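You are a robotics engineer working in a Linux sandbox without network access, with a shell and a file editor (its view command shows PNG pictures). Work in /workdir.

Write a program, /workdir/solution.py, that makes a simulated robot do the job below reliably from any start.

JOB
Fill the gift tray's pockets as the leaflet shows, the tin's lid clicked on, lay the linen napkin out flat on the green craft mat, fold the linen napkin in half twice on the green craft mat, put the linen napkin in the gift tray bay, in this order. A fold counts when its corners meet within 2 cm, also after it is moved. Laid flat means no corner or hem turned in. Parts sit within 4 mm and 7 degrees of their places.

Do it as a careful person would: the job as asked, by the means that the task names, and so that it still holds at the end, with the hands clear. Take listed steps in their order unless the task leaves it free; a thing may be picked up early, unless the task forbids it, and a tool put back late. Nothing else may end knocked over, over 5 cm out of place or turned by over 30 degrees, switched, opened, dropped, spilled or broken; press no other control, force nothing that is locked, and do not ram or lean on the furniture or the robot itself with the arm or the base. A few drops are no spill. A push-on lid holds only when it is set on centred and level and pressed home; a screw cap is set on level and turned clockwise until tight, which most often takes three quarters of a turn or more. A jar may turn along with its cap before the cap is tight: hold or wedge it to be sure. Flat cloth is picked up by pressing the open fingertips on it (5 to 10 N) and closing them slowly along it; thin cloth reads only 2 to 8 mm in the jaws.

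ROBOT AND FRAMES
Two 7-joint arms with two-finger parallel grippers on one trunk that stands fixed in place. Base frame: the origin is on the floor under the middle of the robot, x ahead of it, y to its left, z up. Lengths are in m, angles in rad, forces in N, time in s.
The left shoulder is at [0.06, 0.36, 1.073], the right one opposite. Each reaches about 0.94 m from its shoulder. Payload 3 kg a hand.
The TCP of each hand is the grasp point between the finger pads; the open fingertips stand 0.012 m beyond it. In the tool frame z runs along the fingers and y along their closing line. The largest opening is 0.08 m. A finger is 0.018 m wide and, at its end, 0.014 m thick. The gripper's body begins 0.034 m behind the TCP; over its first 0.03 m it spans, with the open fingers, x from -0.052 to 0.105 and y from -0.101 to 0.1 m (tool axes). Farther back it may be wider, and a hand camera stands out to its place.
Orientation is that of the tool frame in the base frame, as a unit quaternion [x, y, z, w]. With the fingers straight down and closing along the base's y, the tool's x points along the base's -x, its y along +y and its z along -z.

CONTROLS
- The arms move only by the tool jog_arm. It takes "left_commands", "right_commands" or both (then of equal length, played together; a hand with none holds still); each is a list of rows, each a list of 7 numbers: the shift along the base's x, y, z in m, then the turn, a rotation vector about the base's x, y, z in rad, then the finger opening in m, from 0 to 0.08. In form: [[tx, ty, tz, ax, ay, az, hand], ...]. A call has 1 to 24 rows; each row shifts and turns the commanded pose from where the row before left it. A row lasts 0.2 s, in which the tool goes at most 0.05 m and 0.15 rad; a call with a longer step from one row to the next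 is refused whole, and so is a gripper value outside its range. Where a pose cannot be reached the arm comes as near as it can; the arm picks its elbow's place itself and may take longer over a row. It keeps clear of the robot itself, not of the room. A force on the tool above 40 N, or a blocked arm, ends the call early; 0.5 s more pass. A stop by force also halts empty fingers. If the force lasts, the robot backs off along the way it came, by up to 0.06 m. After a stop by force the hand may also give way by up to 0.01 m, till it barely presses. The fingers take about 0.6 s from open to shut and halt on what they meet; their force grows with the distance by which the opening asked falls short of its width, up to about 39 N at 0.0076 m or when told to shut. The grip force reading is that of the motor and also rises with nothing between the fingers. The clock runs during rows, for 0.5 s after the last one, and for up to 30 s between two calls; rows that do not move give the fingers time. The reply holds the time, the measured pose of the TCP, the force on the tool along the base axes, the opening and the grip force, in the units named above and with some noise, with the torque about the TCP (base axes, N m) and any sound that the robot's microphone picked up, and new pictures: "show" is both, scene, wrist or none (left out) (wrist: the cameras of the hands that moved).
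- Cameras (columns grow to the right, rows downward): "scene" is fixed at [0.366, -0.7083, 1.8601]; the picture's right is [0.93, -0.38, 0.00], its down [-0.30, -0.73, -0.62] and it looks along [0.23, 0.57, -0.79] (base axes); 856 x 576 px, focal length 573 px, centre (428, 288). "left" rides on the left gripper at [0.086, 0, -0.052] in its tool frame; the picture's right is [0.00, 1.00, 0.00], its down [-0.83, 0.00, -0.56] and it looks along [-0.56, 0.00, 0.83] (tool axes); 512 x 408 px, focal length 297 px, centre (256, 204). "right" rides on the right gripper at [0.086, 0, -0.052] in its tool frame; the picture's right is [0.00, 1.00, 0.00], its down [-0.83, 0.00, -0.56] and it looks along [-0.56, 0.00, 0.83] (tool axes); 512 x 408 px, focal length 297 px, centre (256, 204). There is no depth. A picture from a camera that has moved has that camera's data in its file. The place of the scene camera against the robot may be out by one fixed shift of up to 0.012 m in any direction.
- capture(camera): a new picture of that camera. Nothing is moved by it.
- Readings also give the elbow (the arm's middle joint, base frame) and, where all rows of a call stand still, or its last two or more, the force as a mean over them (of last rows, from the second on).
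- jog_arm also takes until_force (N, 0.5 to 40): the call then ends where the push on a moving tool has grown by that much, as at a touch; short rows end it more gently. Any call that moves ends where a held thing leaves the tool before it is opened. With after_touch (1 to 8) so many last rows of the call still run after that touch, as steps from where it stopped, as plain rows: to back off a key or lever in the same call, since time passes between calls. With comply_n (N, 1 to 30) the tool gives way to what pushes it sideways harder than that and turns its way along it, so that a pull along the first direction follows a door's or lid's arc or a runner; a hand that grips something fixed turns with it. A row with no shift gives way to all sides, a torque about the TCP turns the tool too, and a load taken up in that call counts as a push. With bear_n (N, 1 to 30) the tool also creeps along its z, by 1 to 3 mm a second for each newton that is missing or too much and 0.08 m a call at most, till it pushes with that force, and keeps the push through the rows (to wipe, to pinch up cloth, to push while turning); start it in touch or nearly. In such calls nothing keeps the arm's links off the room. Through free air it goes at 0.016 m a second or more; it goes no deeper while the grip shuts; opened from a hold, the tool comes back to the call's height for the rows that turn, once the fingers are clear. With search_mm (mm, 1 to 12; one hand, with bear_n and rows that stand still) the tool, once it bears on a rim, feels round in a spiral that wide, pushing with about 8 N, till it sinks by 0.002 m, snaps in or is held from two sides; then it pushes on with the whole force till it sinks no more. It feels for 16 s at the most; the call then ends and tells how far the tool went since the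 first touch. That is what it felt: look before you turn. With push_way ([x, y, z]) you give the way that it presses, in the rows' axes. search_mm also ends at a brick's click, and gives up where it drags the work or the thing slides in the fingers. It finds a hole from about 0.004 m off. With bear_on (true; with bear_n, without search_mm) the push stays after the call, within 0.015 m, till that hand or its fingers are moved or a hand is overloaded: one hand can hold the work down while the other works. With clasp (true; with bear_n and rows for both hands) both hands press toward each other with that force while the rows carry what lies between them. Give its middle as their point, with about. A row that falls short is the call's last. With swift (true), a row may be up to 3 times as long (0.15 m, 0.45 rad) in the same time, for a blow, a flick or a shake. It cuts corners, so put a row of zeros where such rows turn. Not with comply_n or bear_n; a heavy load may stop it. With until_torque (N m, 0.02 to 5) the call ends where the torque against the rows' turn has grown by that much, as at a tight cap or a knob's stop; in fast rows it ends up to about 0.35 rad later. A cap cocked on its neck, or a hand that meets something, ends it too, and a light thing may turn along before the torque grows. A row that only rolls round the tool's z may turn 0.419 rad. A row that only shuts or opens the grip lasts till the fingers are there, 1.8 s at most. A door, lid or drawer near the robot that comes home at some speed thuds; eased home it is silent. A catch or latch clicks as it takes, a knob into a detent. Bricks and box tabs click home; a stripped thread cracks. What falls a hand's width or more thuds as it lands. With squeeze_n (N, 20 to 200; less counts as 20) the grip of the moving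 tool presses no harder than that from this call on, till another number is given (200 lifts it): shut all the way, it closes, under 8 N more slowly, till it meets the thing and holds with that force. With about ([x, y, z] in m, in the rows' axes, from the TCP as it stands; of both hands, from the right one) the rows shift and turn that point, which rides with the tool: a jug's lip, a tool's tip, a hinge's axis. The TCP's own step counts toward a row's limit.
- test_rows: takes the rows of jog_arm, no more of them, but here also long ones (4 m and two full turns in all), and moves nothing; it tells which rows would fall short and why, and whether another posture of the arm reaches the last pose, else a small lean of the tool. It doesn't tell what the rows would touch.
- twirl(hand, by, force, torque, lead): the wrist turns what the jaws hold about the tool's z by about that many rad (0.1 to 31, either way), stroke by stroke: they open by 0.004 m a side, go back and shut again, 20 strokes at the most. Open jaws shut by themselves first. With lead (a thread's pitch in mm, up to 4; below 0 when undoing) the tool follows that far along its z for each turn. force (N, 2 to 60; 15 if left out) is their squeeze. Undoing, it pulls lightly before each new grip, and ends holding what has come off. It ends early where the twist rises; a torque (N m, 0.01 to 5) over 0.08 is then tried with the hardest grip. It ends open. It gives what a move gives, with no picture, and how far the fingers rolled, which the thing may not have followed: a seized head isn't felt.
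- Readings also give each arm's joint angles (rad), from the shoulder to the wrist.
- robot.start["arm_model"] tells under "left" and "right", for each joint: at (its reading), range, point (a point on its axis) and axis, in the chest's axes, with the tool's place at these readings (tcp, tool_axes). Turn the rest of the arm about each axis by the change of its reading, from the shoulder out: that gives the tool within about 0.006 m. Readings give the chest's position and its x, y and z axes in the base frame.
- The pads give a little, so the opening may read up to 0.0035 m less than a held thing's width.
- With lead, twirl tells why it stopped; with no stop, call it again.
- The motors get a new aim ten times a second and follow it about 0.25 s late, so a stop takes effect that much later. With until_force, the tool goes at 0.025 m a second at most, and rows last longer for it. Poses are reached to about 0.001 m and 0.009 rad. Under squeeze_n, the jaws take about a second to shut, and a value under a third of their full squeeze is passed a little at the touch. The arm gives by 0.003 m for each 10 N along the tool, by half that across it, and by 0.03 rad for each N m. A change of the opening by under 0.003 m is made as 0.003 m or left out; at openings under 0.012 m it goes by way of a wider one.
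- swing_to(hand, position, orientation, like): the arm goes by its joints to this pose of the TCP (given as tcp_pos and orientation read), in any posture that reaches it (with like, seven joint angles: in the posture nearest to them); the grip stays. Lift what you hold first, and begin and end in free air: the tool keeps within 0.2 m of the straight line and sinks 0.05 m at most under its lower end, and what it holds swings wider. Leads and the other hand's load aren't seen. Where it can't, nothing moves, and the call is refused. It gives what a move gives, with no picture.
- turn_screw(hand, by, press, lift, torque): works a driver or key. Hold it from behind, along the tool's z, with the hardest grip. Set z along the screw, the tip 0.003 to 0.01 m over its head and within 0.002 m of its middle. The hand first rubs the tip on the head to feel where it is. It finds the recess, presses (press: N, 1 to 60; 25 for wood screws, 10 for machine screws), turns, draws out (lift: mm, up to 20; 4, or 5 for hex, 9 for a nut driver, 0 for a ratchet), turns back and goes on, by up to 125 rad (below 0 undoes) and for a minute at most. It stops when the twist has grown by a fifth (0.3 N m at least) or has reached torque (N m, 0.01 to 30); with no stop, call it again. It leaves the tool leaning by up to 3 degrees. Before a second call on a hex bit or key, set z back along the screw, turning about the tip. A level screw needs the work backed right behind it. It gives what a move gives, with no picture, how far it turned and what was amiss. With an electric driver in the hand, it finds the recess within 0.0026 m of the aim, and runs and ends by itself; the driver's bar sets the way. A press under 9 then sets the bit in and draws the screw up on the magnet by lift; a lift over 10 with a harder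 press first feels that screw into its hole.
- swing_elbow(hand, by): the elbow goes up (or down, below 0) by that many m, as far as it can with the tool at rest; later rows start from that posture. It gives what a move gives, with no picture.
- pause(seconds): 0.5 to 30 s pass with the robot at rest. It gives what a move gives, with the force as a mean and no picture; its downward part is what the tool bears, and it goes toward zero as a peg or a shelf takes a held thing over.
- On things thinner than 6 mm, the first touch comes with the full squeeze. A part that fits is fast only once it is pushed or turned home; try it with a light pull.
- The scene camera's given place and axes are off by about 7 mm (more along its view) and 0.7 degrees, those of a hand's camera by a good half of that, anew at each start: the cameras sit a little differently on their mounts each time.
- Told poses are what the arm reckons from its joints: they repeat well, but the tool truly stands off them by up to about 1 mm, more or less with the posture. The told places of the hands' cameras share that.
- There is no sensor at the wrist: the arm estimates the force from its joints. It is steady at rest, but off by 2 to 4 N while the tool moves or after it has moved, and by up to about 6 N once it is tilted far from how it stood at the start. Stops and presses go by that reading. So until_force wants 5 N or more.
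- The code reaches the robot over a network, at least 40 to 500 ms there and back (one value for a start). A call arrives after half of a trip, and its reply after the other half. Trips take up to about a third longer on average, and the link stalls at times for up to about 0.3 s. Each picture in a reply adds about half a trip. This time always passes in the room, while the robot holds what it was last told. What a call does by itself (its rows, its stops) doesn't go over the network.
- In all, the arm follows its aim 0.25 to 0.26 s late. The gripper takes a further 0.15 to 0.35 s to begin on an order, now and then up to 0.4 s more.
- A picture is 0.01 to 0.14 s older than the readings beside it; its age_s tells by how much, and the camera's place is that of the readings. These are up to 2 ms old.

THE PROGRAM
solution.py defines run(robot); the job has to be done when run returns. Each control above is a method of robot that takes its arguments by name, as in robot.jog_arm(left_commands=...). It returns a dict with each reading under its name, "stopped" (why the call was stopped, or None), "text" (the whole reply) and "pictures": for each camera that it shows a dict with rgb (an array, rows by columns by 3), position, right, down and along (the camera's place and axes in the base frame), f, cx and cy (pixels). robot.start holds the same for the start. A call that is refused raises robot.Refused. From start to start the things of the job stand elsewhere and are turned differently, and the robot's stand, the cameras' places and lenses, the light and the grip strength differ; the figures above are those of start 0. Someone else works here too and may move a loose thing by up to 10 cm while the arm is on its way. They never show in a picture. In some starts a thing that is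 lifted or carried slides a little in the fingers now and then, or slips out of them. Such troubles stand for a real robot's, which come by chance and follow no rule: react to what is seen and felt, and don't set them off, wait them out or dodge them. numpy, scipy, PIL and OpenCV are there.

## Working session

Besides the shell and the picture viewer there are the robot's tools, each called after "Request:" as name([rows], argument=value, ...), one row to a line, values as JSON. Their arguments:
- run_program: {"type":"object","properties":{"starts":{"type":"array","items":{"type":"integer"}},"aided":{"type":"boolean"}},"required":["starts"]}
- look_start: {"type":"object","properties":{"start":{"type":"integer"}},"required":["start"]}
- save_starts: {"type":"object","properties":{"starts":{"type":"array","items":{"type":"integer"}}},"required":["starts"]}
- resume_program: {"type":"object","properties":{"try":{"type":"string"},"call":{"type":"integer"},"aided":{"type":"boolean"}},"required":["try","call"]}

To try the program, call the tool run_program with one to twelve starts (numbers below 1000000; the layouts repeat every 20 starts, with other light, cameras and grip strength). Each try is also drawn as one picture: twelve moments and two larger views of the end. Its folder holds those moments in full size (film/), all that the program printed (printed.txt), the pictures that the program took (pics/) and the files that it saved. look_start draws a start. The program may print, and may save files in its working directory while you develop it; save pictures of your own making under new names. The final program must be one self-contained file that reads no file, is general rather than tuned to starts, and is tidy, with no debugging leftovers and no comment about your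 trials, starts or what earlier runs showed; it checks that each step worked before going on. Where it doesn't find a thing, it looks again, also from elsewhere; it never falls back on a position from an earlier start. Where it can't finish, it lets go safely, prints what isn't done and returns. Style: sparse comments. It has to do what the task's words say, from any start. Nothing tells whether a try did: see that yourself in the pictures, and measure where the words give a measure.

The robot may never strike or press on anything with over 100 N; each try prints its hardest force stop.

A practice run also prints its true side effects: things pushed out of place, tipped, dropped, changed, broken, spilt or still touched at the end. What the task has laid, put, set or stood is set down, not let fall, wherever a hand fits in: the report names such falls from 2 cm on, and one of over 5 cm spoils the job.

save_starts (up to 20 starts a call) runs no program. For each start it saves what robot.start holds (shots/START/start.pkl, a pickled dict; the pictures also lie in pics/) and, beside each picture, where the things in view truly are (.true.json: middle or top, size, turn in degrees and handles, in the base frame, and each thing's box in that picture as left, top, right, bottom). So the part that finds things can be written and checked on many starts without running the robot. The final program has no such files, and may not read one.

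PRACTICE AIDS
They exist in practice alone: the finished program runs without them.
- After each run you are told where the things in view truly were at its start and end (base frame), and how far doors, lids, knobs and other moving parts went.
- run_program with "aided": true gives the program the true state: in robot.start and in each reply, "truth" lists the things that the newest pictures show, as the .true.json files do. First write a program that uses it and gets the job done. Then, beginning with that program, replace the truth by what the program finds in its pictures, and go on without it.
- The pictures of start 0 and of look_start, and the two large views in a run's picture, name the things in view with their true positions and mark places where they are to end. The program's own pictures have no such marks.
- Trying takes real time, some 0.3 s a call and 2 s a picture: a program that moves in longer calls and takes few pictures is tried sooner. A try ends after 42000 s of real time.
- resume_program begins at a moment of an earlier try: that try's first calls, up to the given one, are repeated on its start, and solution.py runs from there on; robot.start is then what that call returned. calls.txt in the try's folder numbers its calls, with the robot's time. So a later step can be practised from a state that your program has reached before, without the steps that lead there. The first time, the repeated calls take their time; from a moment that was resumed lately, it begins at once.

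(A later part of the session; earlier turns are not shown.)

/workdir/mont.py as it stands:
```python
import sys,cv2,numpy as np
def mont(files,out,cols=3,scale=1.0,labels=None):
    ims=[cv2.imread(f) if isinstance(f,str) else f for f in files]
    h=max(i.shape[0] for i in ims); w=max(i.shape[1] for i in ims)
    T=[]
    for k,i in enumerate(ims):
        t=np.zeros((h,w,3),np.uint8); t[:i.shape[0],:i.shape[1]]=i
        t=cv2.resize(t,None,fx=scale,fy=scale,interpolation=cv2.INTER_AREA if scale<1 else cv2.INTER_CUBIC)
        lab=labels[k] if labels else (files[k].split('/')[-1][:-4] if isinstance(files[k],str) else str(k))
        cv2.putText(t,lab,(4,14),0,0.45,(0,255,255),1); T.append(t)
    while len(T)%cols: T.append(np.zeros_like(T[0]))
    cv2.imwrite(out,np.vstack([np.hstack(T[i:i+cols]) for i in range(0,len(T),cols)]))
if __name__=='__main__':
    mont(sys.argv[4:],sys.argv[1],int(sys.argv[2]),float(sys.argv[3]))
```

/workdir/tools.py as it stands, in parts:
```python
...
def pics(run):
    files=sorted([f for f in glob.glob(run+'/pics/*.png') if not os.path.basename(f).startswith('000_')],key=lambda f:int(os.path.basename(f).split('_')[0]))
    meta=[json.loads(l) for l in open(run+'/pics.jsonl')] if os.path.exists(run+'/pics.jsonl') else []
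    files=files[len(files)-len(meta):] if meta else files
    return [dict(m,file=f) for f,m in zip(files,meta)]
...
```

```bash
cd /workdir; cat src/cloth.py
```

```text
# ---------------------------------------------------------------- handling the napkin

TOUCH = MAT + TIPS
BITE = 0.06
LAP = 0.010
INSET = 0.007
SQUARE = np.pi / 2


def stance(hand, xy, yaw, floor=MAT, lean=0.0):
    """The pose that presses both fingertips down at xy, or None where it is out of reach."""
    for lean in sorted(np.radians(np.arange(-31, 23)), key=lambda a: abs(a - lean)):
        ahead = TIPS * np.sin(lean) - 0.007 * np.clip(lean / 0.1, -1, 1)
        pos = at(xy - ahead * heading(yaw), floor - 0.0007 + TIPS * np.cos(lean) + 0.007 * abs(np.sin(lean)))
        if 0.26 < stretch(hand, pos, upright(yaw, lean)) < 0.694:
            return pos, upright(yaw, lean), lean
    return None


class Pinch:
    """Where and how a hand pinches; slide is the way it goes while it shuts."""

    def __init__(self, hand, xy, yaw, opening, slide=(0, 0), floor=MAT, lean=0.0):
        self.hand, self.xy, self.yaw, self.opening = hand, np.asarray(xy, float), yaw, opening
        self.slide = np.asarray(slide, float)
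        self.pose = stance(hand, self.xy, yaw, floor, lean)

    def footprint(self):
        reach = self.opening / 2 + 0.014
        return Frame(self.xy, self.yaw, (0, 0)).world([[x, y] for x in (-0.009, 0.009) for y in (-reach, 0, reach)])


def hem_pinch(hand, tip, along, inward, bite, turn=0.0, lean=0.0):
    """One fingertip draws the corner along the hem to the other; the camera is outside where the wrist allows."""
    inward = across(along) * np.sign(across(along) @ inward)
    xy = tip + along * (LAP + bite / 2) + inward * INSET
    yaw = easy_yaw(hand, xy, bearing(inward), 2 * np.pi, turn)
    if min(wrist_room(hand, xy, yaw), wrist_room(hand, xy, yaw + turn)) < 0.3:
        yaw, lean = easy_yaw(hand, xy, yaw, np.pi, turn), -lean
    return Pinch(hand, xy, yaw, bite, along * 0.45 * bite, lean=lean)


def end_pinch(hand, shape, tip, bite):
    """Closes from an end of any shape toward the cloth behind it."""
    along = unit(shape.points[norm(shape.points - tip, axis=1) < 0.09].mean(0) - tip)
    xy = tip + along * (LAP + bite / 2)
    return Pinch(hand, xy, easy_yaw(hand, xy, bearing(along) + SQUARE, turn=0.7), bite, along * 0.3 * bite)


class Hold:
    """Cloth held taut between the hands; its angle is the bearing from the right hand to the left one."""

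    def __init__(self, rig, width=None, squared=True, lean=0.0):
        span = (rig.pos("left") - rig.pos("right"))[:2]
        self.angle, self.width, self.lean = bearing(span), width or norm(span), lean
        self.yaws = {h: rig.yaw(h) - self.angle for h in HANDS}
        if squared:
            self.yaws = {h: yaw - wrap(yaw, np.pi) for h, yaw in self.yaws.items()}

    def places(self, xy, angle, width=None):
        half = (width or self.width) / 2 * heading(angle)
        return {h: xy + (half if h == "left" else -half) for h in self.yaws}

    def station(self, xy, heights, angle, width=None):
        station = {}
        for (hand, place), z in zip(self.places(xy, angle, width).items(), np.broadcast_to(heights, 2)):
            station[hand] = at(place, z), reaching(hand, at(place, z), upright(angle + self.yaws[hand], self.lean))
        return station

    def within_reach(self, xy, z, angle):
        for _ in range(30):
            place = self.places(xy, angle).get("right")
            if place is None or in_reach("right", at(place, z)):
                break
            xy = xy - 0.01 * heading(radial("right", place))
        return xy


class Napkin:
    """The work on the napkin."""

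    def __init__(self, rig, tray):
        self.rig, self.tray, self.mat, self.place = rig, tray, None, None
        self.bite, self.missed = V["bite"], []

    # ------------------------------------------------------------ looking

    def view_from(self, xy, height, hand="left"):
        rig, xy, lean = self.rig, np.asarray(xy, float), np.radians(-20)
        yaw = float(np.clip(radial(hand, xy), -0.3, 0.3)) if hand == "left" else radial(hand, xy)
        pos = viewpoint(at(xy - heading(yaw) * height * 0.15, MAT + height), yaw, lean)
        while stretch(hand, pos, upright(yaw, lean)) > 0.68:
            pos, lean = pos - at(heading(radial(hand, pos)) * 0.015, 0), lean + 0.03
        rig.travel(*rig.route(hand, pos, yaw, lean, OPEN))
        return rig.look(hand)

    def find_mat(self, views):
        """Finds the mat and on it the napkin's place, whose origin is the corner that both arms reach."""
        mat = green_area(views)
        for _ in range(4):
            views = views + [self.view_from(np.array([0.6, 0.4]) if mat is None else mat.centre - [0.02, 0], 0.58)]
            found = green_area(views[-1:])
            mat = found if found is not None and found.half.min() > 0.255 else green_area(views)
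            if mat is not None and mat.half.min() > 0.255:
                self.mat, self.place = mat, Frame(mat.world(0.012 - mat.half), mat.yaw, (0, 0))
                while norm(self.place.world([0, SIDE]) - SHOULDER["left"][:2]) < 0.32:
                    self.place.centre = self.place.world([0.005, 0])
                log("mat", mat.centre, mat.yaw, mat.half, "origin", self.place.centre)  #DBG
                return
        raise Trouble("the mat was not found")

    def outline(self, view, z=MAT + 0.002):
        mask = napkin_pixels(view, self.mat)
        shape = None if mask is None else Outline(view, mask, z)
        if shape is not None:  #DBG
            log("outline", round(shape.area / SIDE ** 2, 3), [(c.tip.round(3).tolist(), int(c.angle), np.round(c.lengths, 2).tolist(), round(float(c.doubt), 1)) for c in shape.corners if c.doubt < 6])  #DBG
        return shape

    def survey(self, xy, height=0.44):
        for guess, above in ((xy, height), (self.mat.centre, 0.56), (self.tray.world([0.2, 0.06]), 0.5), (self.tray.centre, 0.5)):
            shape = self.outline(self.view_from(guess, above))
            if shape is not None and (shape.seen.mean() < 0.98 or norm(shape.centre - guess) > 0.12):
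                shape = self.outline(self.view_from(shape.centre, height + 0.03))
            if shape is not None and shape.area > 0.004:
                return shape
        raise Trouble("the napkin was not found")

    def peek(self, xy):
        """The right hand looks at an end that trails near xy."""
        self.move(*self.rig.route("right", at(xy, TOUCH + 0.15), radial("right", xy), None, OPEN))
        return self.seen(self.rig.look("right"))

    def seen(self, view):
        shape = self.outline(view)
        if shape is None:
            raise Trouble("the napkin was not seen")
        return shape

    # ------------------------------------------------------------ moves

    def move(self, *stations, **options):
        stopped = self.rig.travel(*stations, **options)
        if stopped:
            raise Trouble(f"a move ended early: {stopped}")

    def park(self):
        rig = self.rig
        pos = rig.pos("right")
        rig.travel({"right": (at(pos, max(pos[2], 0.88)),)}, *rig.route("right", at([0.40, self.tray.centre[1] - 0.3], 1.0), 0.3, 0.0))

    def fits(self, pinch):
        feet = pinch.footprint()
        return bool(pinch.pose and not self.tray.holds(feet, -0.006).any() and self.tray.local(pinch.xy)[1] > 0.03
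                    and self.mat.local(feet)[:, 0].min() > -self.mat.half[0] - 0.025)

    def set_down(self, poses):
        """Lowers fingertips on to cloth; many layers may stop them early."""
        self.move({h: (pose[0] + UP * 0.014, pose[1]) for h, pose in poses.items()} | {"pace": 0.03}, {"rows": 1})
        self.rig.settle(*poses)
        for _ in range(2):
            if not self.rig.travel({h: pose[:2] for h, pose in poses.items()} | {"pace": 0.004}):
                break

    def pinch(self, *pinches, above=0.05):
        rig = self.rig
        if any(p.pose is None for p in pinches):
            raise Trouble("the napkin is out of reach")
        for p in pinches:
            self.move(*rig.route(p.hand, p.pose[0] + UP * above, p.yaw, p.pose[2], p.opening))
        self.set_down({p.hand: p.pose for p in pinches})
        openings = [*np.arange(pinches[0].opening - 0.007, 0.012, -0.007), 0.0, 0.0]
        rig.play({p.hand: [[*(p.slide / len(openings)), 0, 0, 0, 0.02 * (-1) ** i, o] for i, o in enumerate(openings)] for p in pinches})
        rig.grip.update({p.hand: 0.0 for p in pinches})
        rig.travel({p.hand: (rig.pos(p.hand) + UP * 0.03,) for p in pinches} | {"pace": 0.015})
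        if V.get("peep"):  #DBG
            [rig.look(p.hand) for p in pinches]  #DBG
        self.missed += [p.xy for p in pinches if not self.holds(p.hand)]
        self.check(*(p.hand for p in pinches))

    def holds(self, hand):
        return self.rig.grip[hand] < 0.01 and self.rig.width(hand) >= 0.0011

    def check(self, *hands):
        for hand in hands:
            if not self.holds(hand):
                raise Trouble(f"the {hand} hand holds no cloth")

    def drop(self, *hands):
        rig = self.rig
        rig.travel({h: (None, None, 0.04) for h in hands} | {"rows": 4}, {h: (rig.pos(h) + UP * 0.07,) for h in hands})

    def abandon(self):
        """Sets down on the mat whatever the hands still hold."""
        rig = self.rig
        for hand in ("right", "left"):
            pos = rig.pos(hand)
            if self.holds(hand):
                xy = pos[:2] if hand == "right" else self.mat.world(np.clip(self.mat.local(pos), 0.1 - self.mat.half, self.mat.half - 0.1))
                rig.travel(*rig.route(hand, at(xy, pos[2]), rig.yaw(hand)))
                rig.travel(*rig.route(hand, at(xy, min(pos[2], TOUCH + 0.04)), rig.yaw(hand)), pace=0.03)
            self.drop(hand)
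            if hand == "right":
                self.park()

    def glide(self, hold, xy, z, angle):
        """Carries the hold gently, rising first."""
        now = np.array([self.rig.pos(h) for h in hold.yaws])
        span = now[0] - now[-1]
        start = np.r_[now.mean(0)[:2], hold.angle, norm(span[:2]), now[0, 2], now[-1, 2]]
        way = np.r_[xy, angle, hold.width, z, z] - start
        n = 4 + int(max(norm(way[:2]) + abs(way[2]) * hold.width / 2, abs(way[2]) * 0.35, abs(way[4])) / 0.03)
        stations = []
        for t in np.arange(1, n + 1) / n:
            s = start + way * np.repeat([0.5 - 0.5 * np.cos(np.pi * t), np.sin(SQUARE * t)], (4, 2))
            stations.append(hold.station(s[:2], s[4:], s[2], s[3]))
        self.move(*stations, {"rows": 3})
        self.rig.settle(*hold.yaws)
        hold.angle = angle
        self.check(*hold.yaws)

    def draw(self, hold, origin, way, angle, path):
        """Lifts the cloth clear, then draws it along a path of distances from the origin and heights."""
        path = [(hold.within_reach(origin + way * d, TOUCH + z, angle), TOUCH + z, angle) for d, z in path]
        self.glide(hold, *path[0])
        if V.get("peep"):  #DBG
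            self.rig.look("left")  #DBG
        self.move(*(hold.station(*p) for p in path[1:]), pace=V.get("pace", 0.035))
        self.check(*hold.yaws)

    def stances(self, hold, xy, angle, floor=MAT, shift=(0, 0)):
        """Poses for setting a hold down that stay in reach over a shift away from the robot."""
        poses = {h: stance(h, place + shift, angle + hold.yaws[h], floor, hold.lean) for h, place in hold.places(xy, angle).items()}
        return None if None in poses.values() else {h: (pose[0] - at(shift, 0), *pose[1:]) for h, pose in poses.items()}

    def spread(self, poses, shift, opening):
        """Sets the pinches down and opens them on the cloth, which smooths their pleats out again."""
        rig = self.rig
        if poses is None:
            raise Trouble("the napkin cannot be set down here")
        self.set_down(poses)
        openings = [*np.linspace(0.014, opening, 8), opening]
        rig.play({h: [[*(np.asarray(shift) / len(openings)), 0, 0, 0, 0, o] for o in openings] for h in poses})
        rig.grip.update(dict.fromkeys(poses, opening))
        rig.travel({h: (rig.pos(h) + UP * 0.02,) for h in poses} | {"pace": 0.01}, {h: (rig.pos(h) + UP * 0.1,) for h in poses})

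    # ------------------------------------------------------------ laying it out

    def lay(self, hold, hem, way):
        """Draws the napkin out behind the held hem, whose middle ends at hem."""
        hang, angle = SIDE - self.bite - LAP, self.mat.yaw + SQUARE
        end = hem - way * (SIDE - hang)
        self.draw(hold, end, way, angle, [(-hang - 0.085, hang + 0.04), (-hang - 0.02, hang - 0.035), (-0.16, 0.125), (-0.035, 0.03), (0, 0.014)])
        shift = way * (self.bite / 2 + V["over"])
        poses = self.stances(hold, end, angle, MAT, shift * (way[0] > 0))
        if poses and poses["right"][2] < 0.3:
            self.spread(poses, shift, self.bite)
        else:
            self.drop(*HANDS)

    def lay_inward(self, hold):
        self.lay(hold, self.place.world([0, SIDE / 2]), -heading(self.mat.yaw))

    def lay_outward(self, hold):
        self.lay(hold, self.place.world([SIDE + 0.02, SIDE / 2]), heading(self.mat.yaw))

    def clean_hem(self, shape):
        """Pinches for two neighbouring corners, and whether the cloth lies ahead of them."""
        options = []
        for a, b in itertools.permutations(shape.corners, 2):
            line, length = unit(b.tip - a.tip), norm(b.tip - a.tip)
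            turn = wrap(self.mat.yaw + SQUARE - bearing(line))
            if not (-1.1 < turn < 0.8 and SIDE - 0.06 < length < SIDE + 0.02):
                continue
            ea, eb = a.edge_toward(b.tip), b.edge_toward(a.tip)
            ahead = a.inward @ across(line) < 0
            pinches = [hem_pinch(h, c.tip, c.edges[1 - e], c.inward, self.bite, turn) for h, c, e in (("left", b, eb), ("right", a, ea))]
            crooked = np.arccos(np.clip([a.edges[ea] @ line, b.edges[eb] @ -line], -1, 1)).max()
            doubt = a.doubt + b.doubt + ((SIDE - length) / 0.025) ** 2 + (crooked / 0.35) ** 2
            log("pair", a.tip, b.tip, round(length, 3), round(float(doubt), 1), ahead, list(map(self.fits, pinches)))  #DBG
            if doubt < 8 and ahead == (b.inward @ across(line) < 0) and all(map(self.fits, pinches)):
                options.append((doubt + 0.8 * (not ahead), pinches, ahead))
        return min(options, key=lambda o: o[0])[1:] if options else None

    def best(self, options):
        """The pinch with the lowest score that fits and has not just failed."""
        options = [(score + 3 * sum(norm(p.xy - xy) < 0.02 for xy in self.missed), p) for score, p in options if self.fits(p)]
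        if not options:
            raise Trouble("no end of the napkin can be pinched")
        return min(options, key=lambda o: o[0])[1]

    def loose_end(self, shape):
        """A pinch for the left hand at what looks most like a corner."""
        options = [(4 - norm(tip - shape.centre) / 0.04, end_pinch("left", shape, tip + 0.01 * unit(shape.centre - tip), 0.06)) for tip in shape.points[::5]]
        for c in shape.corners:
            for e in (0, 1):
                score = min(c.doubt, 5) - norm(c.tip - shape.centre) / 0.04 - min(c.lengths[e], 0.08) / 0.1
                options.append((score, hem_pinch("left", c.tip, c.edges[e], c.inward, self.bite)))
        return self.best(options)

    def trail(self, yaw):
        """The left hand draws the cloth over the mat, so that its lowest corner trails toward the right arm."""
        rig, way = self.rig, heading(self.mat.yaw + np.radians(68))
        aims = [self.place.world(np.array([0.10, 0.08]) * t) for t in np.arange(1, -0.5, -0.1)]
        aim = next((a for a in aims if norm(a - SHOULDER["right"][:2]) < 0.71), aims[-1])
        poses = [at(aim + way * d, TOUCH + z) for d, z in ((-0.13, 0.47), (0.33, 0.09), (0.38, 0.08))]
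        self.move({"left": (at(rig.pos("left"), TOUCH + 0.2),)}, *rig.route("left", poses[0], yaw), {"rows": 4})
        self.check("left")
        self.move(*({"left": (p, reaching("left", p, upright(yaw)))} for p in poses[1:]), pace=0.04)
        self.check("left")
        return aim, way

    def first_corner(self, pinch):
        """The right hand takes the corner that trails behind the left hand's pinch."""
        rig = self.rig
        tag("P")  #DBG
        self.pinch(pinch, above=0.08)
        aim, way = self.trail(float(np.clip(rig.yaw("left") if V["twist"] == 0 else np.radians(V["twist"]), -2.6, 0.7)))
        for bite in (self.bite, 0.075):
            tag("A")  #DBG
            held, shape = rig.pos("left")[:2], self.peek(aim + 0.02 * way)
            points = shape.points[shape.seen & (norm(shape.points - aim, axis=1) < 0.3)]
            if not len(points):
                break
            hang = norm(points - held, axis=1).max()
            log("hang", hang)  #DBG
            options = [(3 + (hang - norm(tip - held)) / 0.015, end_pinch("right", shape, tip, bite)) for tip in points[::3] if norm(tip - held) > hang - 0.03]
            for c in shape.corners:
                for e in (0, 1):
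                    score = c.doubt + max(hang - norm(c.tip - held), 0) / 0.025 + 0.5 * (across(c.inward) @ c.edges[e] < 0) + (c.lengths[e] < 0.05)
                    options.append((score, hem_pinch("right", c.tip, c.edges[e], c.inward, bite, 0.7)))
            try:
                return self.pinch(self.best(o for o in options if o[0] < 6))
            except Trouble:
                log("A MISS"); print("a", end="")  #DBG
                self.drop("right")
        raise Trouble("no corner came free")

    def second_corner(self):
        """Both hands draw the cloth toward the robot; the left one changes to the corner that trails."""
        rig, hold = self.rig, Hold(self.rig, squared=False)
        tag("S3")  #DBG
        hold.width -= 0.008
        end = self.place.world([0.01, 0.03 + hold.width / 2])
        self.draw(hold, end, -heading(self.mat.yaw), self.mat.yaw + SQUARE, [(-0.38, 0.33), (-0.31, 0.25), (-0.16, 0.13), (-0.035, 0.04), (0, 0.025)])
        self.drop("left")
        for bite in (self.bite, 0.075):
            tag("D")  #DBG
            held, shape = rig.pos("right")[:2], self.seen(self.view_from(self.place.world([0.22, 0.24]), 0.36))
            options = []
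            for c in shape.corners:
                depth, away = self.place.local(c.tip)[0], norm(c.tip - held)
                if depth > 0.12 and 0.22 < away < 0.36:
                    edge = c.edges[1 - c.edge_toward(held)]
                    grip = hem_pinch("left", c.tip, edge, c.inward, bite, 0.8) if c.doubt < 4 else end_pinch("left", shape, c.tip, bite)
                    options.append((min(c.doubt, 4) + abs(away - 0.32) / 0.025 - depth / 0.06, grip))
            try:
                return self.pinch(self.best(options))
            except Trouble:
                log("D MISS"); print("d", end="")  #DBG
                self.drop("left")
        raise Trouble("no second corner came free")

    def is_flat(self, shape):
        quad = shape.quadrangle()
        if quad is None:
            return False
        sides = norm(quad - np.roll(quad, 1, 0), axis=1)
        dent = max(abs(cv2.pointPolygonTest(np.float32(quad * 1000), tuple(map(float, p * 1000)), True)) for p in shape.points) / 1000
        log("flat?", sides, dent, shape.area / SIDE ** 2)  #DBG
        return sides.min() > SIDE - 0.018 and dent < 0.012 and shape.area > 0.93 * SIDE ** 2 and self.mat.holds(quad, -0.015).all()

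    def flatten(self, guess):
        rig, lays = self.rig, 0
        for _ in range(V["rounds"]):
            tag("o")  #DBG
            shape = self.survey(guess)
            status()  #DBG
            if self.is_flat(shape):
                return shape
            hem, guess = self.clean_hem(shape) if lays < 3 else None, self.place.world([0.17, 0.19])
            try:
                if hem:
                    tag("L" if hem[1] else "R"); print(TAG[0], end="")  #DBG
                    lays += 1
                    self.pinch(*hem[0])
                    (self.lay_inward if hem[1] else self.lay_outward)(Hold(rig, SIDE - 2 * INSET + V["taut"]))
                else:
                    print("G", end="")  #DBG
                    lays = 0
                    self.first_corner(self.loose_end(shape))
                    self.second_corner()
                    tag("S4")  #DBG
                    self.lay_outward(Hold(rig, float(np.clip(norm(rig.pos("left") - rig.pos("right")), 0.27, SIDE - 2 * INSET))))
                self.missed = []
                self.park()
            except Trouble as trouble:
                log("TROUBLE", trouble); print("!" + TAG[0], end=" ")  #DBG
                self.abandon()
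        raise Trouble("the napkin could not be laid flat")

    # ------------------------------------------------------------ folding

    def take_end(self, right, left, into, lean=0.0):
        """Pinches two corners along the edges that lead into the cloth."""
        line = unit(left - right)
        self.pinch(hem_pinch("left", left, into, -line, self.bite, lean=lean), hem_pinch("right", right, into, line, self.bite, lean=lean))
        return Hold(self.rig, norm(left - right) - 2 * INSET + V["taut"], lean=lean)

    def lower_end(self, hold, hem, way, width):
        """Where the end that lies below the hands has its corners."""
        found = {}
        for hand, side in zip(HANDS, (1, -1)):
            guess = hem + across(way) * side * width / 2
            shape = self.outline(self.rig.look(hand if hand in hold.yaws else "left"))
            tips = [c.tip for c in (shape.corners if shape else []) if c.doubt < 6 and c.inward @ way > 0.2 and norm(c.tip - guess) < 0.06]
            found[hand] = min(tips, key=lambda tip: norm(tip - guess)) if tips else None
            log("lower", hand, guess, found[hand])  #DBG
        return found

    def double(self, hold, hem, angle, width, floor, taken):
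        """Lays the free half down from hem on, then brings the held end back on to it."""
        way, hang = -across(heading(angle)), SIDE - taken
        half = hang - SIDE / 2
        self.draw(hold, hem, way, angle, [(-0.05, hang + 0.04), (0.02, hang - 0.04), (0.15, half + 0.03), (0.23, half - 0.02), (0.18, half + 0.005),
                                          (SIDE / 4 + taken / 2 + 0.01, half * 0.85), (taken + 0.03, 0.06)])
        ends = self.lower_end(hold, hem, way, width)
        offsets = [ends[h] - across(way) * side * width / 2 for h, side in zip(HANDS, (1, -1)) if ends[h] is not None]
        if len(offsets) == 2:
            angle = angle + wrap(bearing(ends["left"] - ends["right"]) - angle)
        hem, way = np.mean(offsets, axis=0) if offsets else hem, -across(heading(angle))
        log("hem", hem, angle)  #DBG
        end = hem + way * (taken + V["short"])
        self.move(hold.station(end + way * 0.015, TOUCH + 0.03, angle), hold.station(end, TOUCH + 0.018, angle), pace=0.02)
        return self.stances(hold, end, angle, floor), way
```

```bash
cd /workdir; cat src/xlib2.py; cat src/x10.py; cat src/x11.py
```

```text
import os
V = dict(bite=0.05, over=0.004, taut=0.0, short=0.0, twist=-70, rounds=6)
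RUN = int(os.path.basename(os.getcwd())[:3]) if os.path.basename(os.getcwd())[:3].isdigit() else 0
def status():
    print(TRUTH['linen napkin']['lies_open'], end=' ')
def gaps():
    c = own(); print(np.int32(sorted([1000 * norm(c[i] - c[j]) for i in range(4) for j in range(i)])).tolist(), 'top', round(TRUTH['linen napkin']['top_z'] - MAT, 3), end=' ')
class One(Hold):
    def __init__(self, rig, angle):
        self.angle, self.width, self.lean, self.yaws = angle, 0.0, 0.0, {'left': rig.yaw('left') - angle}
def setup(robot, M):
    rig = Rig(robot); M = np.array(M)
    nap = Napkin(rig, Frame(M + [-0.12, -0.48], 0, (0.113, 0.152))); nap.mat = Frame(M, 0, (0.265, 0.29))
    nap.place = Frame([max(M[0] - 0.253, 0.335), M[1] - 0.278], 0, (0, 0))
    return rig, nap
def watch(rig, target, azimuth=60, dist=0.33, pitch=25, hand='right'):
    """aim a camera at target, looking along azimuth and pitch degrees down"""
    yaw, lean = np.radians(azimuth), np.radians(90 - pitch - 34)
    cam = np.asarray(target) - dist * np.r_[heading(yaw) * np.cos(np.radians(pitch)), -np.sin(np.radians(pitch))]
    rig.travel(*rig.route(hand, viewpoint(cam, yaw, lean), yaw, lean, OPEN))
def guarded(f):
    def run(robot):
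        try: f(robot)
        except Trouble as e: log('TROUBLE', e); print(TAG[0], str(e)[:80])
        except Exception: log(traceback.format_exc()); print(traceback.format_exc()[-400:])
    return run
def above(nap, P):
    for p in P: nap.move(*nap.rig.route(p.hand, p.pose[0] + UP * 0.04, p.yaw, p.pose[2], p.opening))
def drag(nap, xy, shift, yaw, opening=0.06, hand='left'):
    rig = nap.rig; p = Pinch(hand, xy, easy_yaw(hand, xy, yaw), opening); above(nap, [p]); a, b = p.pose[0], p.pose[0] + at(shift, 0)
    rig.travel({hand: (a + UP * 0.006,), 'pace': 0.02}, {hand: (a,), 'pace': 0.003}, {hand: (b,), 'pace': 0.015}, {hand: (b + UP * 0.05,), 'pace': 0.025})
def nip(nap, P, step=0.006):
    rig = nap.rig; bite = P[0].opening
    rig.travel({p.hand: (p.pose[0] + UP * 0.014, p.pose[1], p.opening) for p in P} | {'pace': 0.03}); rig.settle(*[p.hand for p in P])
    R = {}; openings = [*np.arange(bite - step, 0.012, -step), 0.0, 0.0, 0.0]
    for p in P:
        d = p.pose[0] - rig.pos(p.hand); w = (p.pose[1] * rig.rot(p.hand).inv()).as_rotvec()
        R[p.hand] = [[*(d * t), *(w * t), bite] for t in (0.4, 0.3, 0.2, 0.1)] + [[*(p.slide / len(openings)), 0, 0, 0, 0.02 * (-1) ** i, o] for i, o in enumerate(openings)]
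        rig.grip[p.hand] = 0.0
    rig.play(R)
    rig.travel({p.hand: (rig.pos(p.hand) + UP * 0.02,) for p in P} | {'pace': 0.012})
def turn(nap, xy, yaw, path):
    rig = nap.rig; yaw = easy_yaw('left', xy, yaw, turn=path[-1][1]); p = Pinch('left', xy, yaw, OPEN); above(nap, [p]); a = p.pose[0]
    S = []; last = (np.asarray(xy), 0.0)
    for q, t in path:
        n = int(max(norm(q - last[0]) / 0.02, abs(t - last[1]) / 0.12)) + 1
        S.append({'left': (at(q, a[2]), upright(yaw + t)), 'rows': n}); last = (q, t)
    rig.travel({'left': (a + UP * 0.008,), 'pace': 0.02}, {'left': (a,), 'pace': 0.004}, *S, {'left': (at(last[0], a[2] + 0.05),), 'pace': 0.025})
def corners_pinch(nap, r, l, into, bite, lap, inset=(0.008, 0.008)):
    rig = nap.rig; line = unit(l - r); width = norm(l - r) - sum(inset); lean = float(np.arcsin(max(0.262 - width, 0) / 0.38))
    make = lambda h, b, k: Pinch(h, (l if h == 'left' else r) + into * (lap + b / 2) + (s := -1 if h == 'left' else 1) * line * (inset[h == 'left'] + 0.002 * k), easy_yaw(h, r, bearing(s * line), 2 * np.pi), b, into * 0.45 * b, lean=lean)
    taken = {}; todo = list(HANDS)
    for k in range(3):
        b = bite + 0.006 * k; P = [make(h, b, k) for h in todo]
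        if k == 0:
            for p in P[::-1]: above(nap, [p])
        nip(nap, P); taken.update({h: lap + b for h in todo}); print('w', [rig.width(h) for h in todo], end=' ')
        todo = [h for h in todo if not nap.holds(h)]
        if not todo: break
        rig.travel({h: (None, None, b + 0.006) for h in todo} | {'rows': 1})
    hold = Hold(rig, width + V['taut'], lean=lean); return hold, taken
def zfold(nap, hold, hem, angle, taken, floor, pairs):
    rig = nap.rig; way = -across(heading(angle)); t = np.mean(list(taken.values())); hang = SIDE - t; half = hang - SIDE / 2
    path = [(-0.05, hang + 0.04), (0.02, hang - 0.04), (0.15, half + 0.03), (0.23, half - 0.02), (0.18, half + 0.005), (SIDE / 4 + t / 2 + 0.02, half * 0.85)]
    path = [(hem + way * d, TOUCH + z, angle) for d, z in path]
    nap.glide(hold, *path[0]); [rig.look(h) for h in HANDS]; c = own(); low = np.argsort(c[:, 2])[:2]; low = low[np.argsort(-c[low, 1])]
    print('hang', np.round(rig.pos('left')[2] - TIPS - c[low, 2], 3), 'nominal', {h: round(SIDE - v, 3) for h, v in taken.items()}, end=' ')
    nap.move(*(hold.station(*p) for p in path[1:]), pace=0.035); [rig.look(h) for h in HANDS]; c = own()[low, :2]
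    if pairs: angle = bearing(c[0] - c[1]); mid = c.mean(0)
    else:
        shape = [nap.outline(rig.look(h)) for h in HANDS]; side = np.sign((c.mean(0) - hem) @ heading(angle)); mid = c.mean(0) - side * heading(angle) * 0.084
    way = -across(heading(angle)); print('hem', np.round(mid - hem, 3), end=' ')
    def st(d, z): return {h: (p[0] + at(way * (taken[h] - t), 0), p[1]) for h, p in hold.station(mid + way * (t + d), TOUCH + floor + z, angle).items()}
    nap.move(st(0.035, 0.065), st(0.02, 0.04), st(0.007, 0.015), pace=0.015); [rig.look(h) for h in HANDS]
    rig.travel({h: (p[0], p[1], 0.035) for h, p in st(-0.005, 0.015).items()} | {'rows': 3}); [rig.look(h) for h in HANDS]
    rig.travel(st(-0.02, 0.05) | {'pace': 0.015}, st(-0.02, 0.12))
def yfold(nap, hold, hem, angle, taken, low_z, pairs):
    rig = nap.rig; way = across(heading(angle)); t = np.mean(list(taken.values())); hang = SIDE - t; half = hang - SIDE / 2
    path = [(-0.05, hang + 0.04), (0.02, hang - 0.04), (0.15, half + 0.03), (0.21, half - 0.01), (0.18, half + 0.005), (SIDE / 4 + t / 2 + 0.02, half * 0.85)]
    path = [(hem + way * d, TOUCH + z, angle) for d, z in path]
    nap.glide(hold, *path[0]); rig.look('left'); c = own(); low = np.argsort(c[:, 2])[:2]; low = low[np.argsort(-c[low, 1])]
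    print('hang', np.round(rig.pos('left')[2] - TIPS - c[low, 2], 3), 'nominal', {h: round(SIDE - v, 3) for h, v in taken.items()}, end=' ')
    nap.move(*(hold.station(*p) for p in path[1:]), pace=0.035); [rig.look(h) for h in HANDS]; c = own()[low, :2]
    if pairs: angle = bearing(c[0] - c[1]); mid = c.mean(0)
    else:
        side = np.sign((c.mean(0) - hem) @ heading(angle)); mid = c.mean(0) - side * heading(angle) * 0.084
    way = across(heading(angle)); print('hem', np.round(mid - hem, 3), end=' ')
    def st(d, z, g=None): return {h: (p[0] + at(way * (taken[h] - t), 0), p[1], g) for h, p in hold.station(mid + way * (t + d), TOUCH + z + 0.007 * np.sin(hold.lean) - TIPS * (1 - np.cos(hold.lean)), angle).items()}
    nap.move(st(0.03, 0.055), st(0.012, 0.025), st(0.002, low_z + 0.003), pace=0.015); [rig.look(h) for h in HANDS]
    rig.travel(*[st(0.002 - g / 2, low_z + 0.003 - 0.05 * g, g) for g in (0.015, 0.03, 0.045, 0.06)]); [rig.look(h) for h in HANDS]
    rig.travel(st(-0.055, low_z), pace=0.01); [rig.look(h) for h in HANDS]
    rig.travel(st(-0.095, low_z) | {'pace': 0.012}, st(-0.1, 0.03) | {'pace': 0.015}, st(-0.08, 0.12))
V = {}
VAR = {}
for i, k in enumerate([5, 12, 7, 6, 1, 2, 19, 9, 14, 4, 11, 0]):
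    VAR[k] = dict(rounds=6, peep=1, bite=[0.06, 0.05][(i // 6) % 2], twist=[0, -70, -115][i % 3], over=0.004, taut=0.0, short=0.0,
                  f2='two' if k in (1, 2, 19, 6, 4) else 'one', t=['crease', 'open', 'across'][(i + i // 3) % 3])
def status():
    print(TRUTH['linen napkin']['lies_open'], end=' ')
def gaps():
    c = own(); print(np.int32(sorted([1000 * norm(c[i] - c[j]) for i in range(4) for j in range(i)])).tolist(), end=' ')
class One(Hold):
    def __init__(self, rig, angle):
        self.angle, self.width, self.lean, self.yaws = angle, 0.0, 0.0, {'left': rig.yaw('left') - angle}
def sides(shape, toward):
    """right and left corner of the side that faces toward, and the way into the cloth"""
    q = shape.quadrangle()
    if q is None: raise Trouble('no quad')
    log('quad', q.round(3).tolist())
    i = max(range(4), key=lambda i: unit((q[i] + q[i - 1]) / 2 - q.mean(0)) @ toward)
    return q[i], q[i - 1], -across(unit(q[i - 1] - q[i]))
def fold1(nap, shape):
    tag('F1'); r, l, into = sides(shape, -heading(nap.mat.yaw))
    hold = nap.take_end(r, l, into); angle = nap.mat.yaw + np.radians(65)
    dx = next((d for d in (0.06, 0.04, 0.02) if norm(nap.place.world([d + 0.16, 0.045]) - SHOULDER['right'][:2]) < 0.76), 0.0)
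    hem = nap.place.world([dx, 0.075]) + heading(angle) * SIDE / 2; nap.dx = dx
    poses, way = nap.double(hold, hem, angle, SIDE, MAT + 0.002, nap.bite + LAP)
    nap.spread(poses, -way * (nap.bite / 2 + 0.002), nap.bite)
    nap.park(); tag('o1'); shape = nap.survey(hem + way * 0.08, 0.42); print('F1', end=' '); gaps()
    return shape, angle
def fold2(nap, shape, angle):
    rig = nap.rig; tag('F2'); r, l, into = sides(shape, -heading(angle)); width = norm(l - r)
    angle = nap.mat.yaw + np.radians(100); hem = nap.place.world([0.05, 0.14])
    if V['f2'] == 'two':
        hold = nap.take_end(r, l, into, np.arcsin((0.258 - width + 2 * INSET) / 0.38))
        poses, way = nap.double(hold, hem, angle, width, MAT + 0.005, nap.bite + LAP)
        nap.spread(poses, -way * (nap.bite / 2 + 0.002), nap.bite)
    else:
        nap.pinch(Pinch('left', (r + l) / 2 + into * 0.008, bearing(into), 0.078))
        poses, way = nap.double(One(rig, bearing(l - r)), hem, angle, width, MAT + 0.005, 0.008)
        nap.spread(poses, (0, 0), OPEN)
    nap.park(); tag('o2'); shape = nap.survey(hem + way * 0.08, 0.3); print('F2', V['f2'], end=' '); gaps()
    return shape, way
def stow(nap, shape, way):
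    rig = nap.rig; tag('T'); bay = nap.tray.world([0, 0.04]); sign = 1 if V['t'] == 'open' else -1
    r, l, into = sides(shape, -way * sign); mid = (r + l) / 2; way = -sign * heading(nap.mat.yaw)
    if V['t'] == 'across':
        nap.pinch(Pinch('left', mid + into * 0.012, bearing(-into) - SQUARE, 0.05, floor=MAT + 0.001)); taken, opening = 0.02, 0.05
    else:
        nap.pinch(Pinch('left', mid + into * 0.012, bearing(into * sign), 0.078, floor=MAT + 0.003)); taken, opening = 0.012, OPEN
    hold = One(rig, bearing(into * sign) + SQUARE); hang = 0.16 - taken; end = bay + way * (0.08 - taken); angle = nap.mat.yaw + SQUARE
    nap.move({'left': (at(rig.pos('left'), TOUCH + hang + 0.06),)}, pace=0.03)
    nap.draw(hold, end, way, angle, [(-hang - 0.03, hang + 0.06), (-hang - 0.015, hang + 0.01), (-0.08, 0.08), (-0.02, 0.035), (0, 0.025)])
    nap.spread(nap.stances(hold, end, angle, 0.745 + 0.005), (0, 0), opening)
    tag('o3'); nap.survey(bay, 0.3); print('T', V['t'], end=' '); gaps()
def run(robot):
    rig = Rig(robot); V.update(VAR[which(robot)]); log(V)
    try:
        rig.travel(*rig.route('right', [0.40, -0.3, 1.0], 0.3, 0.0))
        nap = Napkin(rig, Frame((0, 0), 0, (0.113, 0.152)))
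        nap.find_mat([View(robot.start['pictures']['left'])])
        nap.tray.centre = np.array(TRUTH['green craft mat']['top'][:2]) + [-0.12, -0.48]
        shape = nap.flatten(nap.mat.world([0.09, -0.41]))
        stow(nap, *fold2(nap, *fold1(nap, shape)))
    except Trouble as e: log('TROUBLE', e); print(TAG[0], str(e)[:60])
    except Exception: log(traceback.format_exc()); print(traceback.format_exc()[-300:])
def drape(nap, hold, crease, way, angle, bite, thick, side=None):
    rig = nap.rig; hang = SIDE / 2 - bite / 2; end = crease - way * bite / 2
    path = [(-hang - 0.05, hang + 0.03), (-hang - 0.005, hang - 0.02), (-0.075, 0.075), (-0.025, 0.03), (0, thick + 0.004)]
    path = [(hold.within_reach(end + way * d, TOUCH + z, angle), TOUCH + z, angle) for d, z in path]
    nap.glide(hold, *path[0])
    for h in HANDS: rig.look(h)
    nap.move(*(hold.station(*p) for p in path[1:]), pace=0.03)
    for h in HANDS: rig.look(h)
    hs = list(hold.yaws)
    rig.travel({h: (rig.aim[h][0] + at(way * 0.012, 0.002), None, 0.03) for h in hs} | {'rows': 4})
    for h in HANDS: rig.look(h)
    rig.travel({h: (rig.aim[h][0] + at(way * 0.04, 0.012),) for h in hs} | {'pace': 0.015}, {h: (rig.aim[h][0] + at(way * 0.04, 0.1),) for h in hs})
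@guarded
def run(robot):
    rig, nap = setup(robot, (0.585, 0.35)); X = heading(0)
    tag('o'); shape = nap.survey(nap.place.world([0.17, 0.17])); q = shape.quadrangle(); status(); gaps()
    tag('F1'); r, l = (q[0] + q[1]) / 2, (q[2] + q[3]) / 2; line = unit(l - r); bite = 0.06
    nap.pinch(Pinch('left', l - line * 0.012, easy_yaw('left', l, bearing(-line), 2 * np.pi), bite), Pinch('right', r + line * 0.012, easy_yaw('right', r, bearing(line), 2 * np.pi), bite))
    drape(nap, Hold(rig), nap.place.world([0.03, 0.19]), -X, SQUARE, bite, 0.003)
    nap.park(); tag('o1'); shape = nap.survey(nap.place.world([0.11, 0.19]), 0.4); print('F1', end=' '); gaps(); print('call', rig.ncall)
    q = shape.quadrangle(); mid = q.mean(0); line = unit(q[2] + q[3] - q[0] - q[1]); bite = 0.078
    tag('F2'); watch(rig, at(mid, 0.82), 80, 0.42, 25)
    nap.pinch(Pinch('left', mid, easy_yaw('left', mid, bearing(line) - SQUARE), bite, floor=MAT + 0.001)); print('w', rig.width('left'))
    drape(nap, One(rig, bearing(line) - SQUARE), mid + [0, -0.06], -heading(SQUARE), 0.0, bite, 0.006)
    tag('o2'); shape = nap.survey(mid + [0, 0.02], 0.3); rig.look('right'); print('F2', end=' '); gaps(); print('call', rig.ncall)
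```

```bash
cd /workdir; grep -n '"""' src/cloth_old.py src/cloth_v2.py src/xlib.py src/xc.py | cut -c1-200; grep -n -A14 "^def corner_pinch\|^def .*pinch" src/cloth_v2.py | head -60; ls runs | sed 's/_start.*//' | uniq -c | tr '\n' ' '; nproc
```

```text
src/cloth_old.py:11:    """The pose that sets both fingertips down at xy, or None where it is out of reach."""
src/cloth_old.py:30:    """Where and how a hand pinches; slide is the way it goes while it shuts."""
src/cloth_old.py:39:    """Closes along one edge of a corner, with that edge between the fingertips."""
src/cloth_old.py:48:    """The work on the napkin."""
src/cloth_old.py:54:        """A place given from the near right corner of the napkin's place on the mat."""
src/cloth_old.py:113:        """Lowers fingertips on to cloth; many layers may stop them early."""
src/cloth_old.py:143:        """Both hands on a level line; the left one stands across the heading angle from the right one."""
src/cloth_old.py:151:        """Stations from where both hands are to a bar."""
src/cloth_old.py:166:        """Lifts the cloth with both hands, then draws it over the mat from x0 to x1."""
src/cloth_old.py:186:        """Sets both pinches down and opens them along the held edge."""
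src/cloth_old.py:198:        """The left hand draws the cloth over the mat; gives the outline of the end that trails."""
src/cloth_old.py:217:        """From any heap to two neighbouring corners in the hands."""
src/cloth_v2.py:13:    """The pose that sets both fingertips down at xy, or None where it is out of reach."""
src/cloth_v2.py:23:    """Outward leans that keep the wrists apart over a narrow hold; both cameras face the right end."""
src/cloth_v2.py:30:    """Where and how a hand pinches; slide is the way it goes while it shuts."""
src/cloth_v2.py:43:    """Closes along one edge of a corner, with that edge between the fingertips."""
src/cloth_v2.py:51:    """Cloth held taut between both hands; its angle is the bearing from the right hand to the left one."""
src/cloth_v2.py:73:    """The work on the napkin."""
src/cloth_v2.py:90:        """Finds the mat and on it the napkin's place, whose origin is the corner that both arms reach."""
src/cloth_v2.py:121:        """The right hand looks at an end that trails near xy."""
src/cloth_v2.py:146:        """Lowers fingertips on to cloth; many layers may stop them early."""
src/cloth_v2.py:179:        """Sets down on the mat whatever the hands still hold."""
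src/cloth_v2.py:192:        """Carries the bar gently, rising first."""
src/cloth_v2.py:205:        """Lifts the cloth clear, then draws it out as the right hand sinks from start to end."""
src/cloth_v2.py:220:        """Sets both pinches down and opens them while the hands shift."""
src/cloth_v2.py:237:        """Draws the napkin toward the robot and smooths the held hem down."""
src/cloth_v2.py:243:        """Draws the napkin away from the robot, so that its free hem comes to lie near."""
src/cloth_v2.py:248:        """Pinches for two neighbouring corners, and whether the cloth lies ahead of them."""
src/cloth_v2.py:266:        """A pinch for the left hand at what looks most like a corner, with the way into the cloth."""
src/cloth_v2.py:283:        """The left hand draws the cloth over the mat, so that its lowest corner trails toward the right arm."""
src/cloth_v2.py:298:        """From any heap to two neighbouring corners in the hands; else gives where a corner may lie."""
src/cloth_v2.py:370:        """Pinches the two hems at the ends of a crease."""
src/cloth_v2.py:381:        """Lays the doubled cloth down behind its crease and tips the crease over."""
src/xc.py:15:    """spots: hand -> (xy, yaw)"""
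42:def hem_pinch(hand, corner, edge, along=0.0, turn=0.0):
43-    """Closes along one edge of a corner, with that edge between the fingertips."""
44-    e = corner.edges[edge]
45-    inward = across(e) * np.sign(across(e) @ corner.inward)
46-    xy = corner.tip + e * (BITE / 2 + 0.004 + along) + inward * INSET
47-    return Pinch(hand, xy, easy_yaw(hand, xy, bearing(inward), turn=turn), slide=e * 0.4 * BITE)
48-
49-
50-class Bar:
51-    """Cloth held taut between both hands; its angle is the bearing from the right hand to the left one."""
52-
53-    def __init__(self, rig, width=None, squared=(), leans=None):
54-        span = rig.pos("left") - rig.pos("right")
55-        self.angle, self.width = bearing(span), width or norm(span)
56-        self.yaws = {h: rig.yaw(h) - self.angle for h in HANDS}
      1 002       2 003      12 004      12 005       1 006       1 007       1 008      12 009      12 010       1 011      12 012       1 013       1 014       1 015       1 016       1 017       1 018       1 019       1 020       1 021       1 022 2
```

```bash
cd /workdir; cat src/x7.py | head -60; sed -n 1,44p src/x8.py
```

```text
V = {}
VAR = {}
for i, k in enumerate([5, 12, 7, 6, 1, 2, 19, 9, 14, 4, 11, 0]):
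    VAR[k] = dict(twist=[90, 135, 45][i % 3], shake=(i // 3) % 2, long=[0.29, 0.36][i // 6], inset=[0.03, 0.05][i % 2], hover=[0, 0.008][i % 2], lean2=[0, 30][(i // 2) % 2], g2=[0.08, 0.05][(i // 4) % 2])
def status(name):
    n = TRUTH['linen napkin']; print(name, n['lies_open'], end='; ')
def quad(nap, shape):
    box = enclosing(shape.points); out = []
    for sx, sy in ((-1, -1), (-1, 1), (1, 1), (1, -1)):
        q = box.world(box.half * [sx, sy]); c = min(shape.corners, key=lambda c: norm(c.tip - q), default=None)
        out.append(c.tip if c is not None and norm(c.tip - q) < 0.03 else q)
    return box, np.array(out)
def fold1(nap, shape):
    rig = nap.rig; box, q = quad(nap, shape)
    nap.take_near_edge(shape)
    start = rig.pos('right')[:2]; v = unit(q[2] - q[3]); u = -across(v); yaw = bearing(u)
    end = (q[2] + q[3]) / 2 - v * HELD_EDGE / 2 - u * 0.004; yaws = {h: yaw for h in HANDS}
    nap.move(*(nap.bar(start + t * (end - start), TOUCH + z, yaw, HELD_EDGE, yaws) for t, z in ((0.15, 0.09), (0.4, 0.145), (0.6, 0.14), (0.85, 0.075), (0.97, 0.025))), pace=0.03)
    rig.look('left'); rig.look('right')
    poses = {}
    for h, xy in (('right', end), ('left', end + v * HELD_EDGE)):
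        s = stance(h, xy, yaw, MAT + 0.002 + V['hover']); p = at(xy, TOUCH + 0.008 + V['hover'])
        poses[h] = s if s else (p, reaching(h, p, yaw))
    nap.set_down(poses)
    out = {h: at(v, 0) * side * 0.018 for h, side in zip(HANDS, (1, -1))}
    rig.travel({h: (poses[h][0] + out[h], None, BITE + 0.008) for h in HANDS} | {"rows": 5})
    rig.travel({h: (poses[h][0] + out[h] + UP * 0.06,) for h in HANDS})
    rig.look('left'); rig.look('right')
def fold2(nap, shape):
    rig = nap.rig; box, q = quad(nap, shape)
    a, b = (q[1] + q[2]) / 2, (q[0] + q[3]) / 2; u = unit(b - a); yaw = easy_yaw('left', a, bearing(u), 2 * np.pi)
    nap.pinch(Pinch('left', a + u * 0.012, yaw, V['g2']))
    rig.look('left')
    lean = -np.radians(V['lean2']); L = norm(b - a)
    nap.move(*({'left': (at(a + u * L * t, TOUCH + z), upright(yaw, lean * min(1, t * 1.5)))} for t, z in ((0.15, 0.09), (0.4, 0.145), (0.6, 0.14), (0.85, 0.075), (0.97, 0.03))), pace=0.03)
    rig.look('left')
    nap.set_down({'left': (at(b - u * 0.004, TOUCH + 0.005 + V['hover']), upright(yaw, lean))})
    rig.travel({'left': (None, None, OPEN), 'rows': 5}, {'left': (rig.pos('left') + UP * 0.06,)}); rig.look('left')
def gaps():
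    c = own(); print(sorted(np.round([norm(c[i] - c[j]) for i in range(4) for j in range(i)], 3).tolist()), end='; ')
def run(robot):
    rig = Rig(robot); V.update(VAR[which(robot)]); log(V)
    nap = Napkin(rig)
    try:
        rig.travel(*rig.route('right', [0.40, -0.3, 1.0], 0.3, 0.0))
        view = nap.find_mat([View(robot.start['pictures']['left'])])
        log('true mat', TRUTH['green craft mat']['top'])
        shape = nap.survey(nap.mat.world([0.09, -0.41]), 0.4)
        nap.gather(shape); nap.park(); tag('o4')
        shape = nap.survey(nap.spot(0.18, 0.17)); status('rough')
        tag('S5'); nap.lay(shape); nap.park(); tag('o5')
        shape = nap.survey(nap.spot(0.17, 0.17)); status('fine')
        if TRUTH['linen napkin']['lies_open'] < 0.85: return
        tag('F1'); fold1(nap, shape); nap.park(); tag('o6'); shape = nap.survey(nap.spot(0.25, 0.17), 0.36); status('f1'); gaps()
        tag('F2'); fold2(nap, shape); tag('o7'); shape = nap.survey(nap.spot(0.25, 0.08), 0.3); status('f2'); gaps()
    except Trouble as e: log('TROUBLE', e); print(TAG[0], str(e)[:60])
    except Exception: log(traceback.format_exc()); print(traceback.format_exc()[-300:])
V = {}
VAR = {}
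for i, k in enumerate([5, 12, 7, 6, 1, 2, 19, 9, 14, 4, 11, 0]):
    VAR[k] = dict(along=[0.05, 0.035][i % 2], rounds=7, peep=1, bite=[0.04, 0.03, 0.05][i % 3], inset=[0.007, 0.010][(i // 2) % 2], press=0.0, taut=0.002,
                  drag=[0.03, 0.015][(i // 3) % 2], tip=[0.035, 0.02][(i // 6) % 2])
def status():
    print(TRUTH['linen napkin']['lies_open'], end=' ')
def gaps():
    c = own(); print(np.int32(sorted([1000 * norm(c[i] - c[j]) for i in range(4) for j in range(i)])).tolist(), end=' ')
def run(robot):
    rig = Rig(robot); V.update(VAR[which(robot)]); log(V)
    try:
        rig.travel(*rig.route('right', [0.40, -0.3, 1.0], 0.3, 0.0))
        nap = Napkin(rig, Frame((0, 0), 0, (0.113, 0.152)))
        nap.find_mat([View(robot.start['pictures']['left'])])
        nap.tray.centre = np.array(TRUTH['green craft mat']['top'][:2]) + [-0.12, -0.48]
        shape = nap.flatten(nap.mat.world([0.09, -0.41]))
        tag('F1'); q = shape.quadrangle(); c = own()[:, :2]; t = np.array([c[np.argmin(norm(c - p, axis=1))] for p in q]); log('quad err', (q - t).round(4).tolist())
        q = q - (q - t).mean(0); off = (shape.quadrangle() - q)[0]; yaw = nap.mat.yaw
        bar = nap.take_crease((q[0] + q[1]) / 2, (q[2] + q[3]) / 2)
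        nap.drape(bar, nap.place.world([0.02, 0.03]), yaw, -across(heading(yaw)), MAT + 0.005)
        nap.park(); tag('o1'); shape = nap.survey(nap.place.world([0.18, 0.1]), 0.44); print('F1', end=' '); gaps()
        tag('F2'); q = shape.quadrangle() - off; log('quad', q.round(3).tolist())
        left = (q[2] + q[3]) / 2; u = across(unit(q[2] - q[3])); right = left - u * ((left - (q[0] + q[1]) / 2) @ u)
        bar = nap.take_crease(right, left)
        end = nap.place.world([0.04, 0.02])
        while norm(end + [0, 0.2] - SHOULDER['left'][:2]) < 0.365: end = end + [0.005, 0]
        nap.drape(bar, end, yaw + SQUARE, -heading(yaw), MAT + 0.008)
        nap.park(); tag('o2'); shape = nap.survey(end + [0.07, 0.07], 0.3); print('F2', end=' '); gaps()
        tag('T'); q = shape.quadrangle(); log('quad', q.round(3).tolist())
        bay = nap.tray.world([0, 0.037])
        if which(robot) in (9, 4, 0):
            bar = nap.take_crease(q[0] + unit(q[1] - q[0]) * 0.012, q[3] + unit(q[2] - q[3]) * 0.012)
            bar.leans = splay(bar.width, np.radians(5)); V['tip'] = 0.02; V['drag'] = 0.0; bar.yaws['left'] -= 0.33
            nap.drape(bar, bay + [-0.055, 0.008 - bar.width / 2], yaw + SQUARE, -heading(yaw), 0.745 + 0.03)
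        else:
            u = -across(unit(q[3] - q[0])); w = SQUARE * (which(robot) in (7, 2, 11)); nap.pinch(Pinch('left', (q[0] + q[3]) / 2 + u * 0.012, bearing(u) - w, 0.04 if w else 0.075)); p = rig.pos('left')
            nap.move({'left': (at(p, 0.96),)}, {'left': (at(bay + [0.1, 0], 0.96), upright(-w)), 'pace': 0.03}, {'rows': 5}); rig.look('left')
            nap.move(*({'left': (at(bay + [x, 0], 0.757 + z),)} for x, z in ((0.08, 0.15), (0.0, 0.085), (-0.055, 0.035), (-0.073, 0.02))), pace=0.025)
            nap.set_down({'left': (at(bay + [-0.073, 0], 0.7595 + w * 0.003), upright(-w))})
            rig.travel({'left': (None, None, 0.035 if w else OPEN), 'rows': 5}, {'left': (rig.pos('left') + UP * 0.1,)})
        nap.park(); tag('o3'); shape = nap.survey(bay, 0.3); print('T', end=' '); gaps()
    except Trouble as e: log('TROUBLE', e); print(TAG[0], str(e)[:60])
    except Exception: log(traceback.format_exc()); print(traceback.format_exc()[-300:])
```

```bash
cd /workdir; python3 -c "
from tools import *
for p in pics('runs/013_start9'): print(p['call'],p['cam'],p['tag'],end=' | ')
"; python3 tools.py '013_start9' F1,F2,o1,o2 5 0.6
```

```text
2 left o | 4 left o | 12 left F1 | 13 right F1 | 15 left F1 | 16 right F1 | 18 left F1 | 19 right F1 | 23 left o1 | 31 left F2 | 32 right F2 | 34 left F2 | 35 right F2 | 37 left F2 | 38 right F2 | 41 left o2 | 42 right o2 | 
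```

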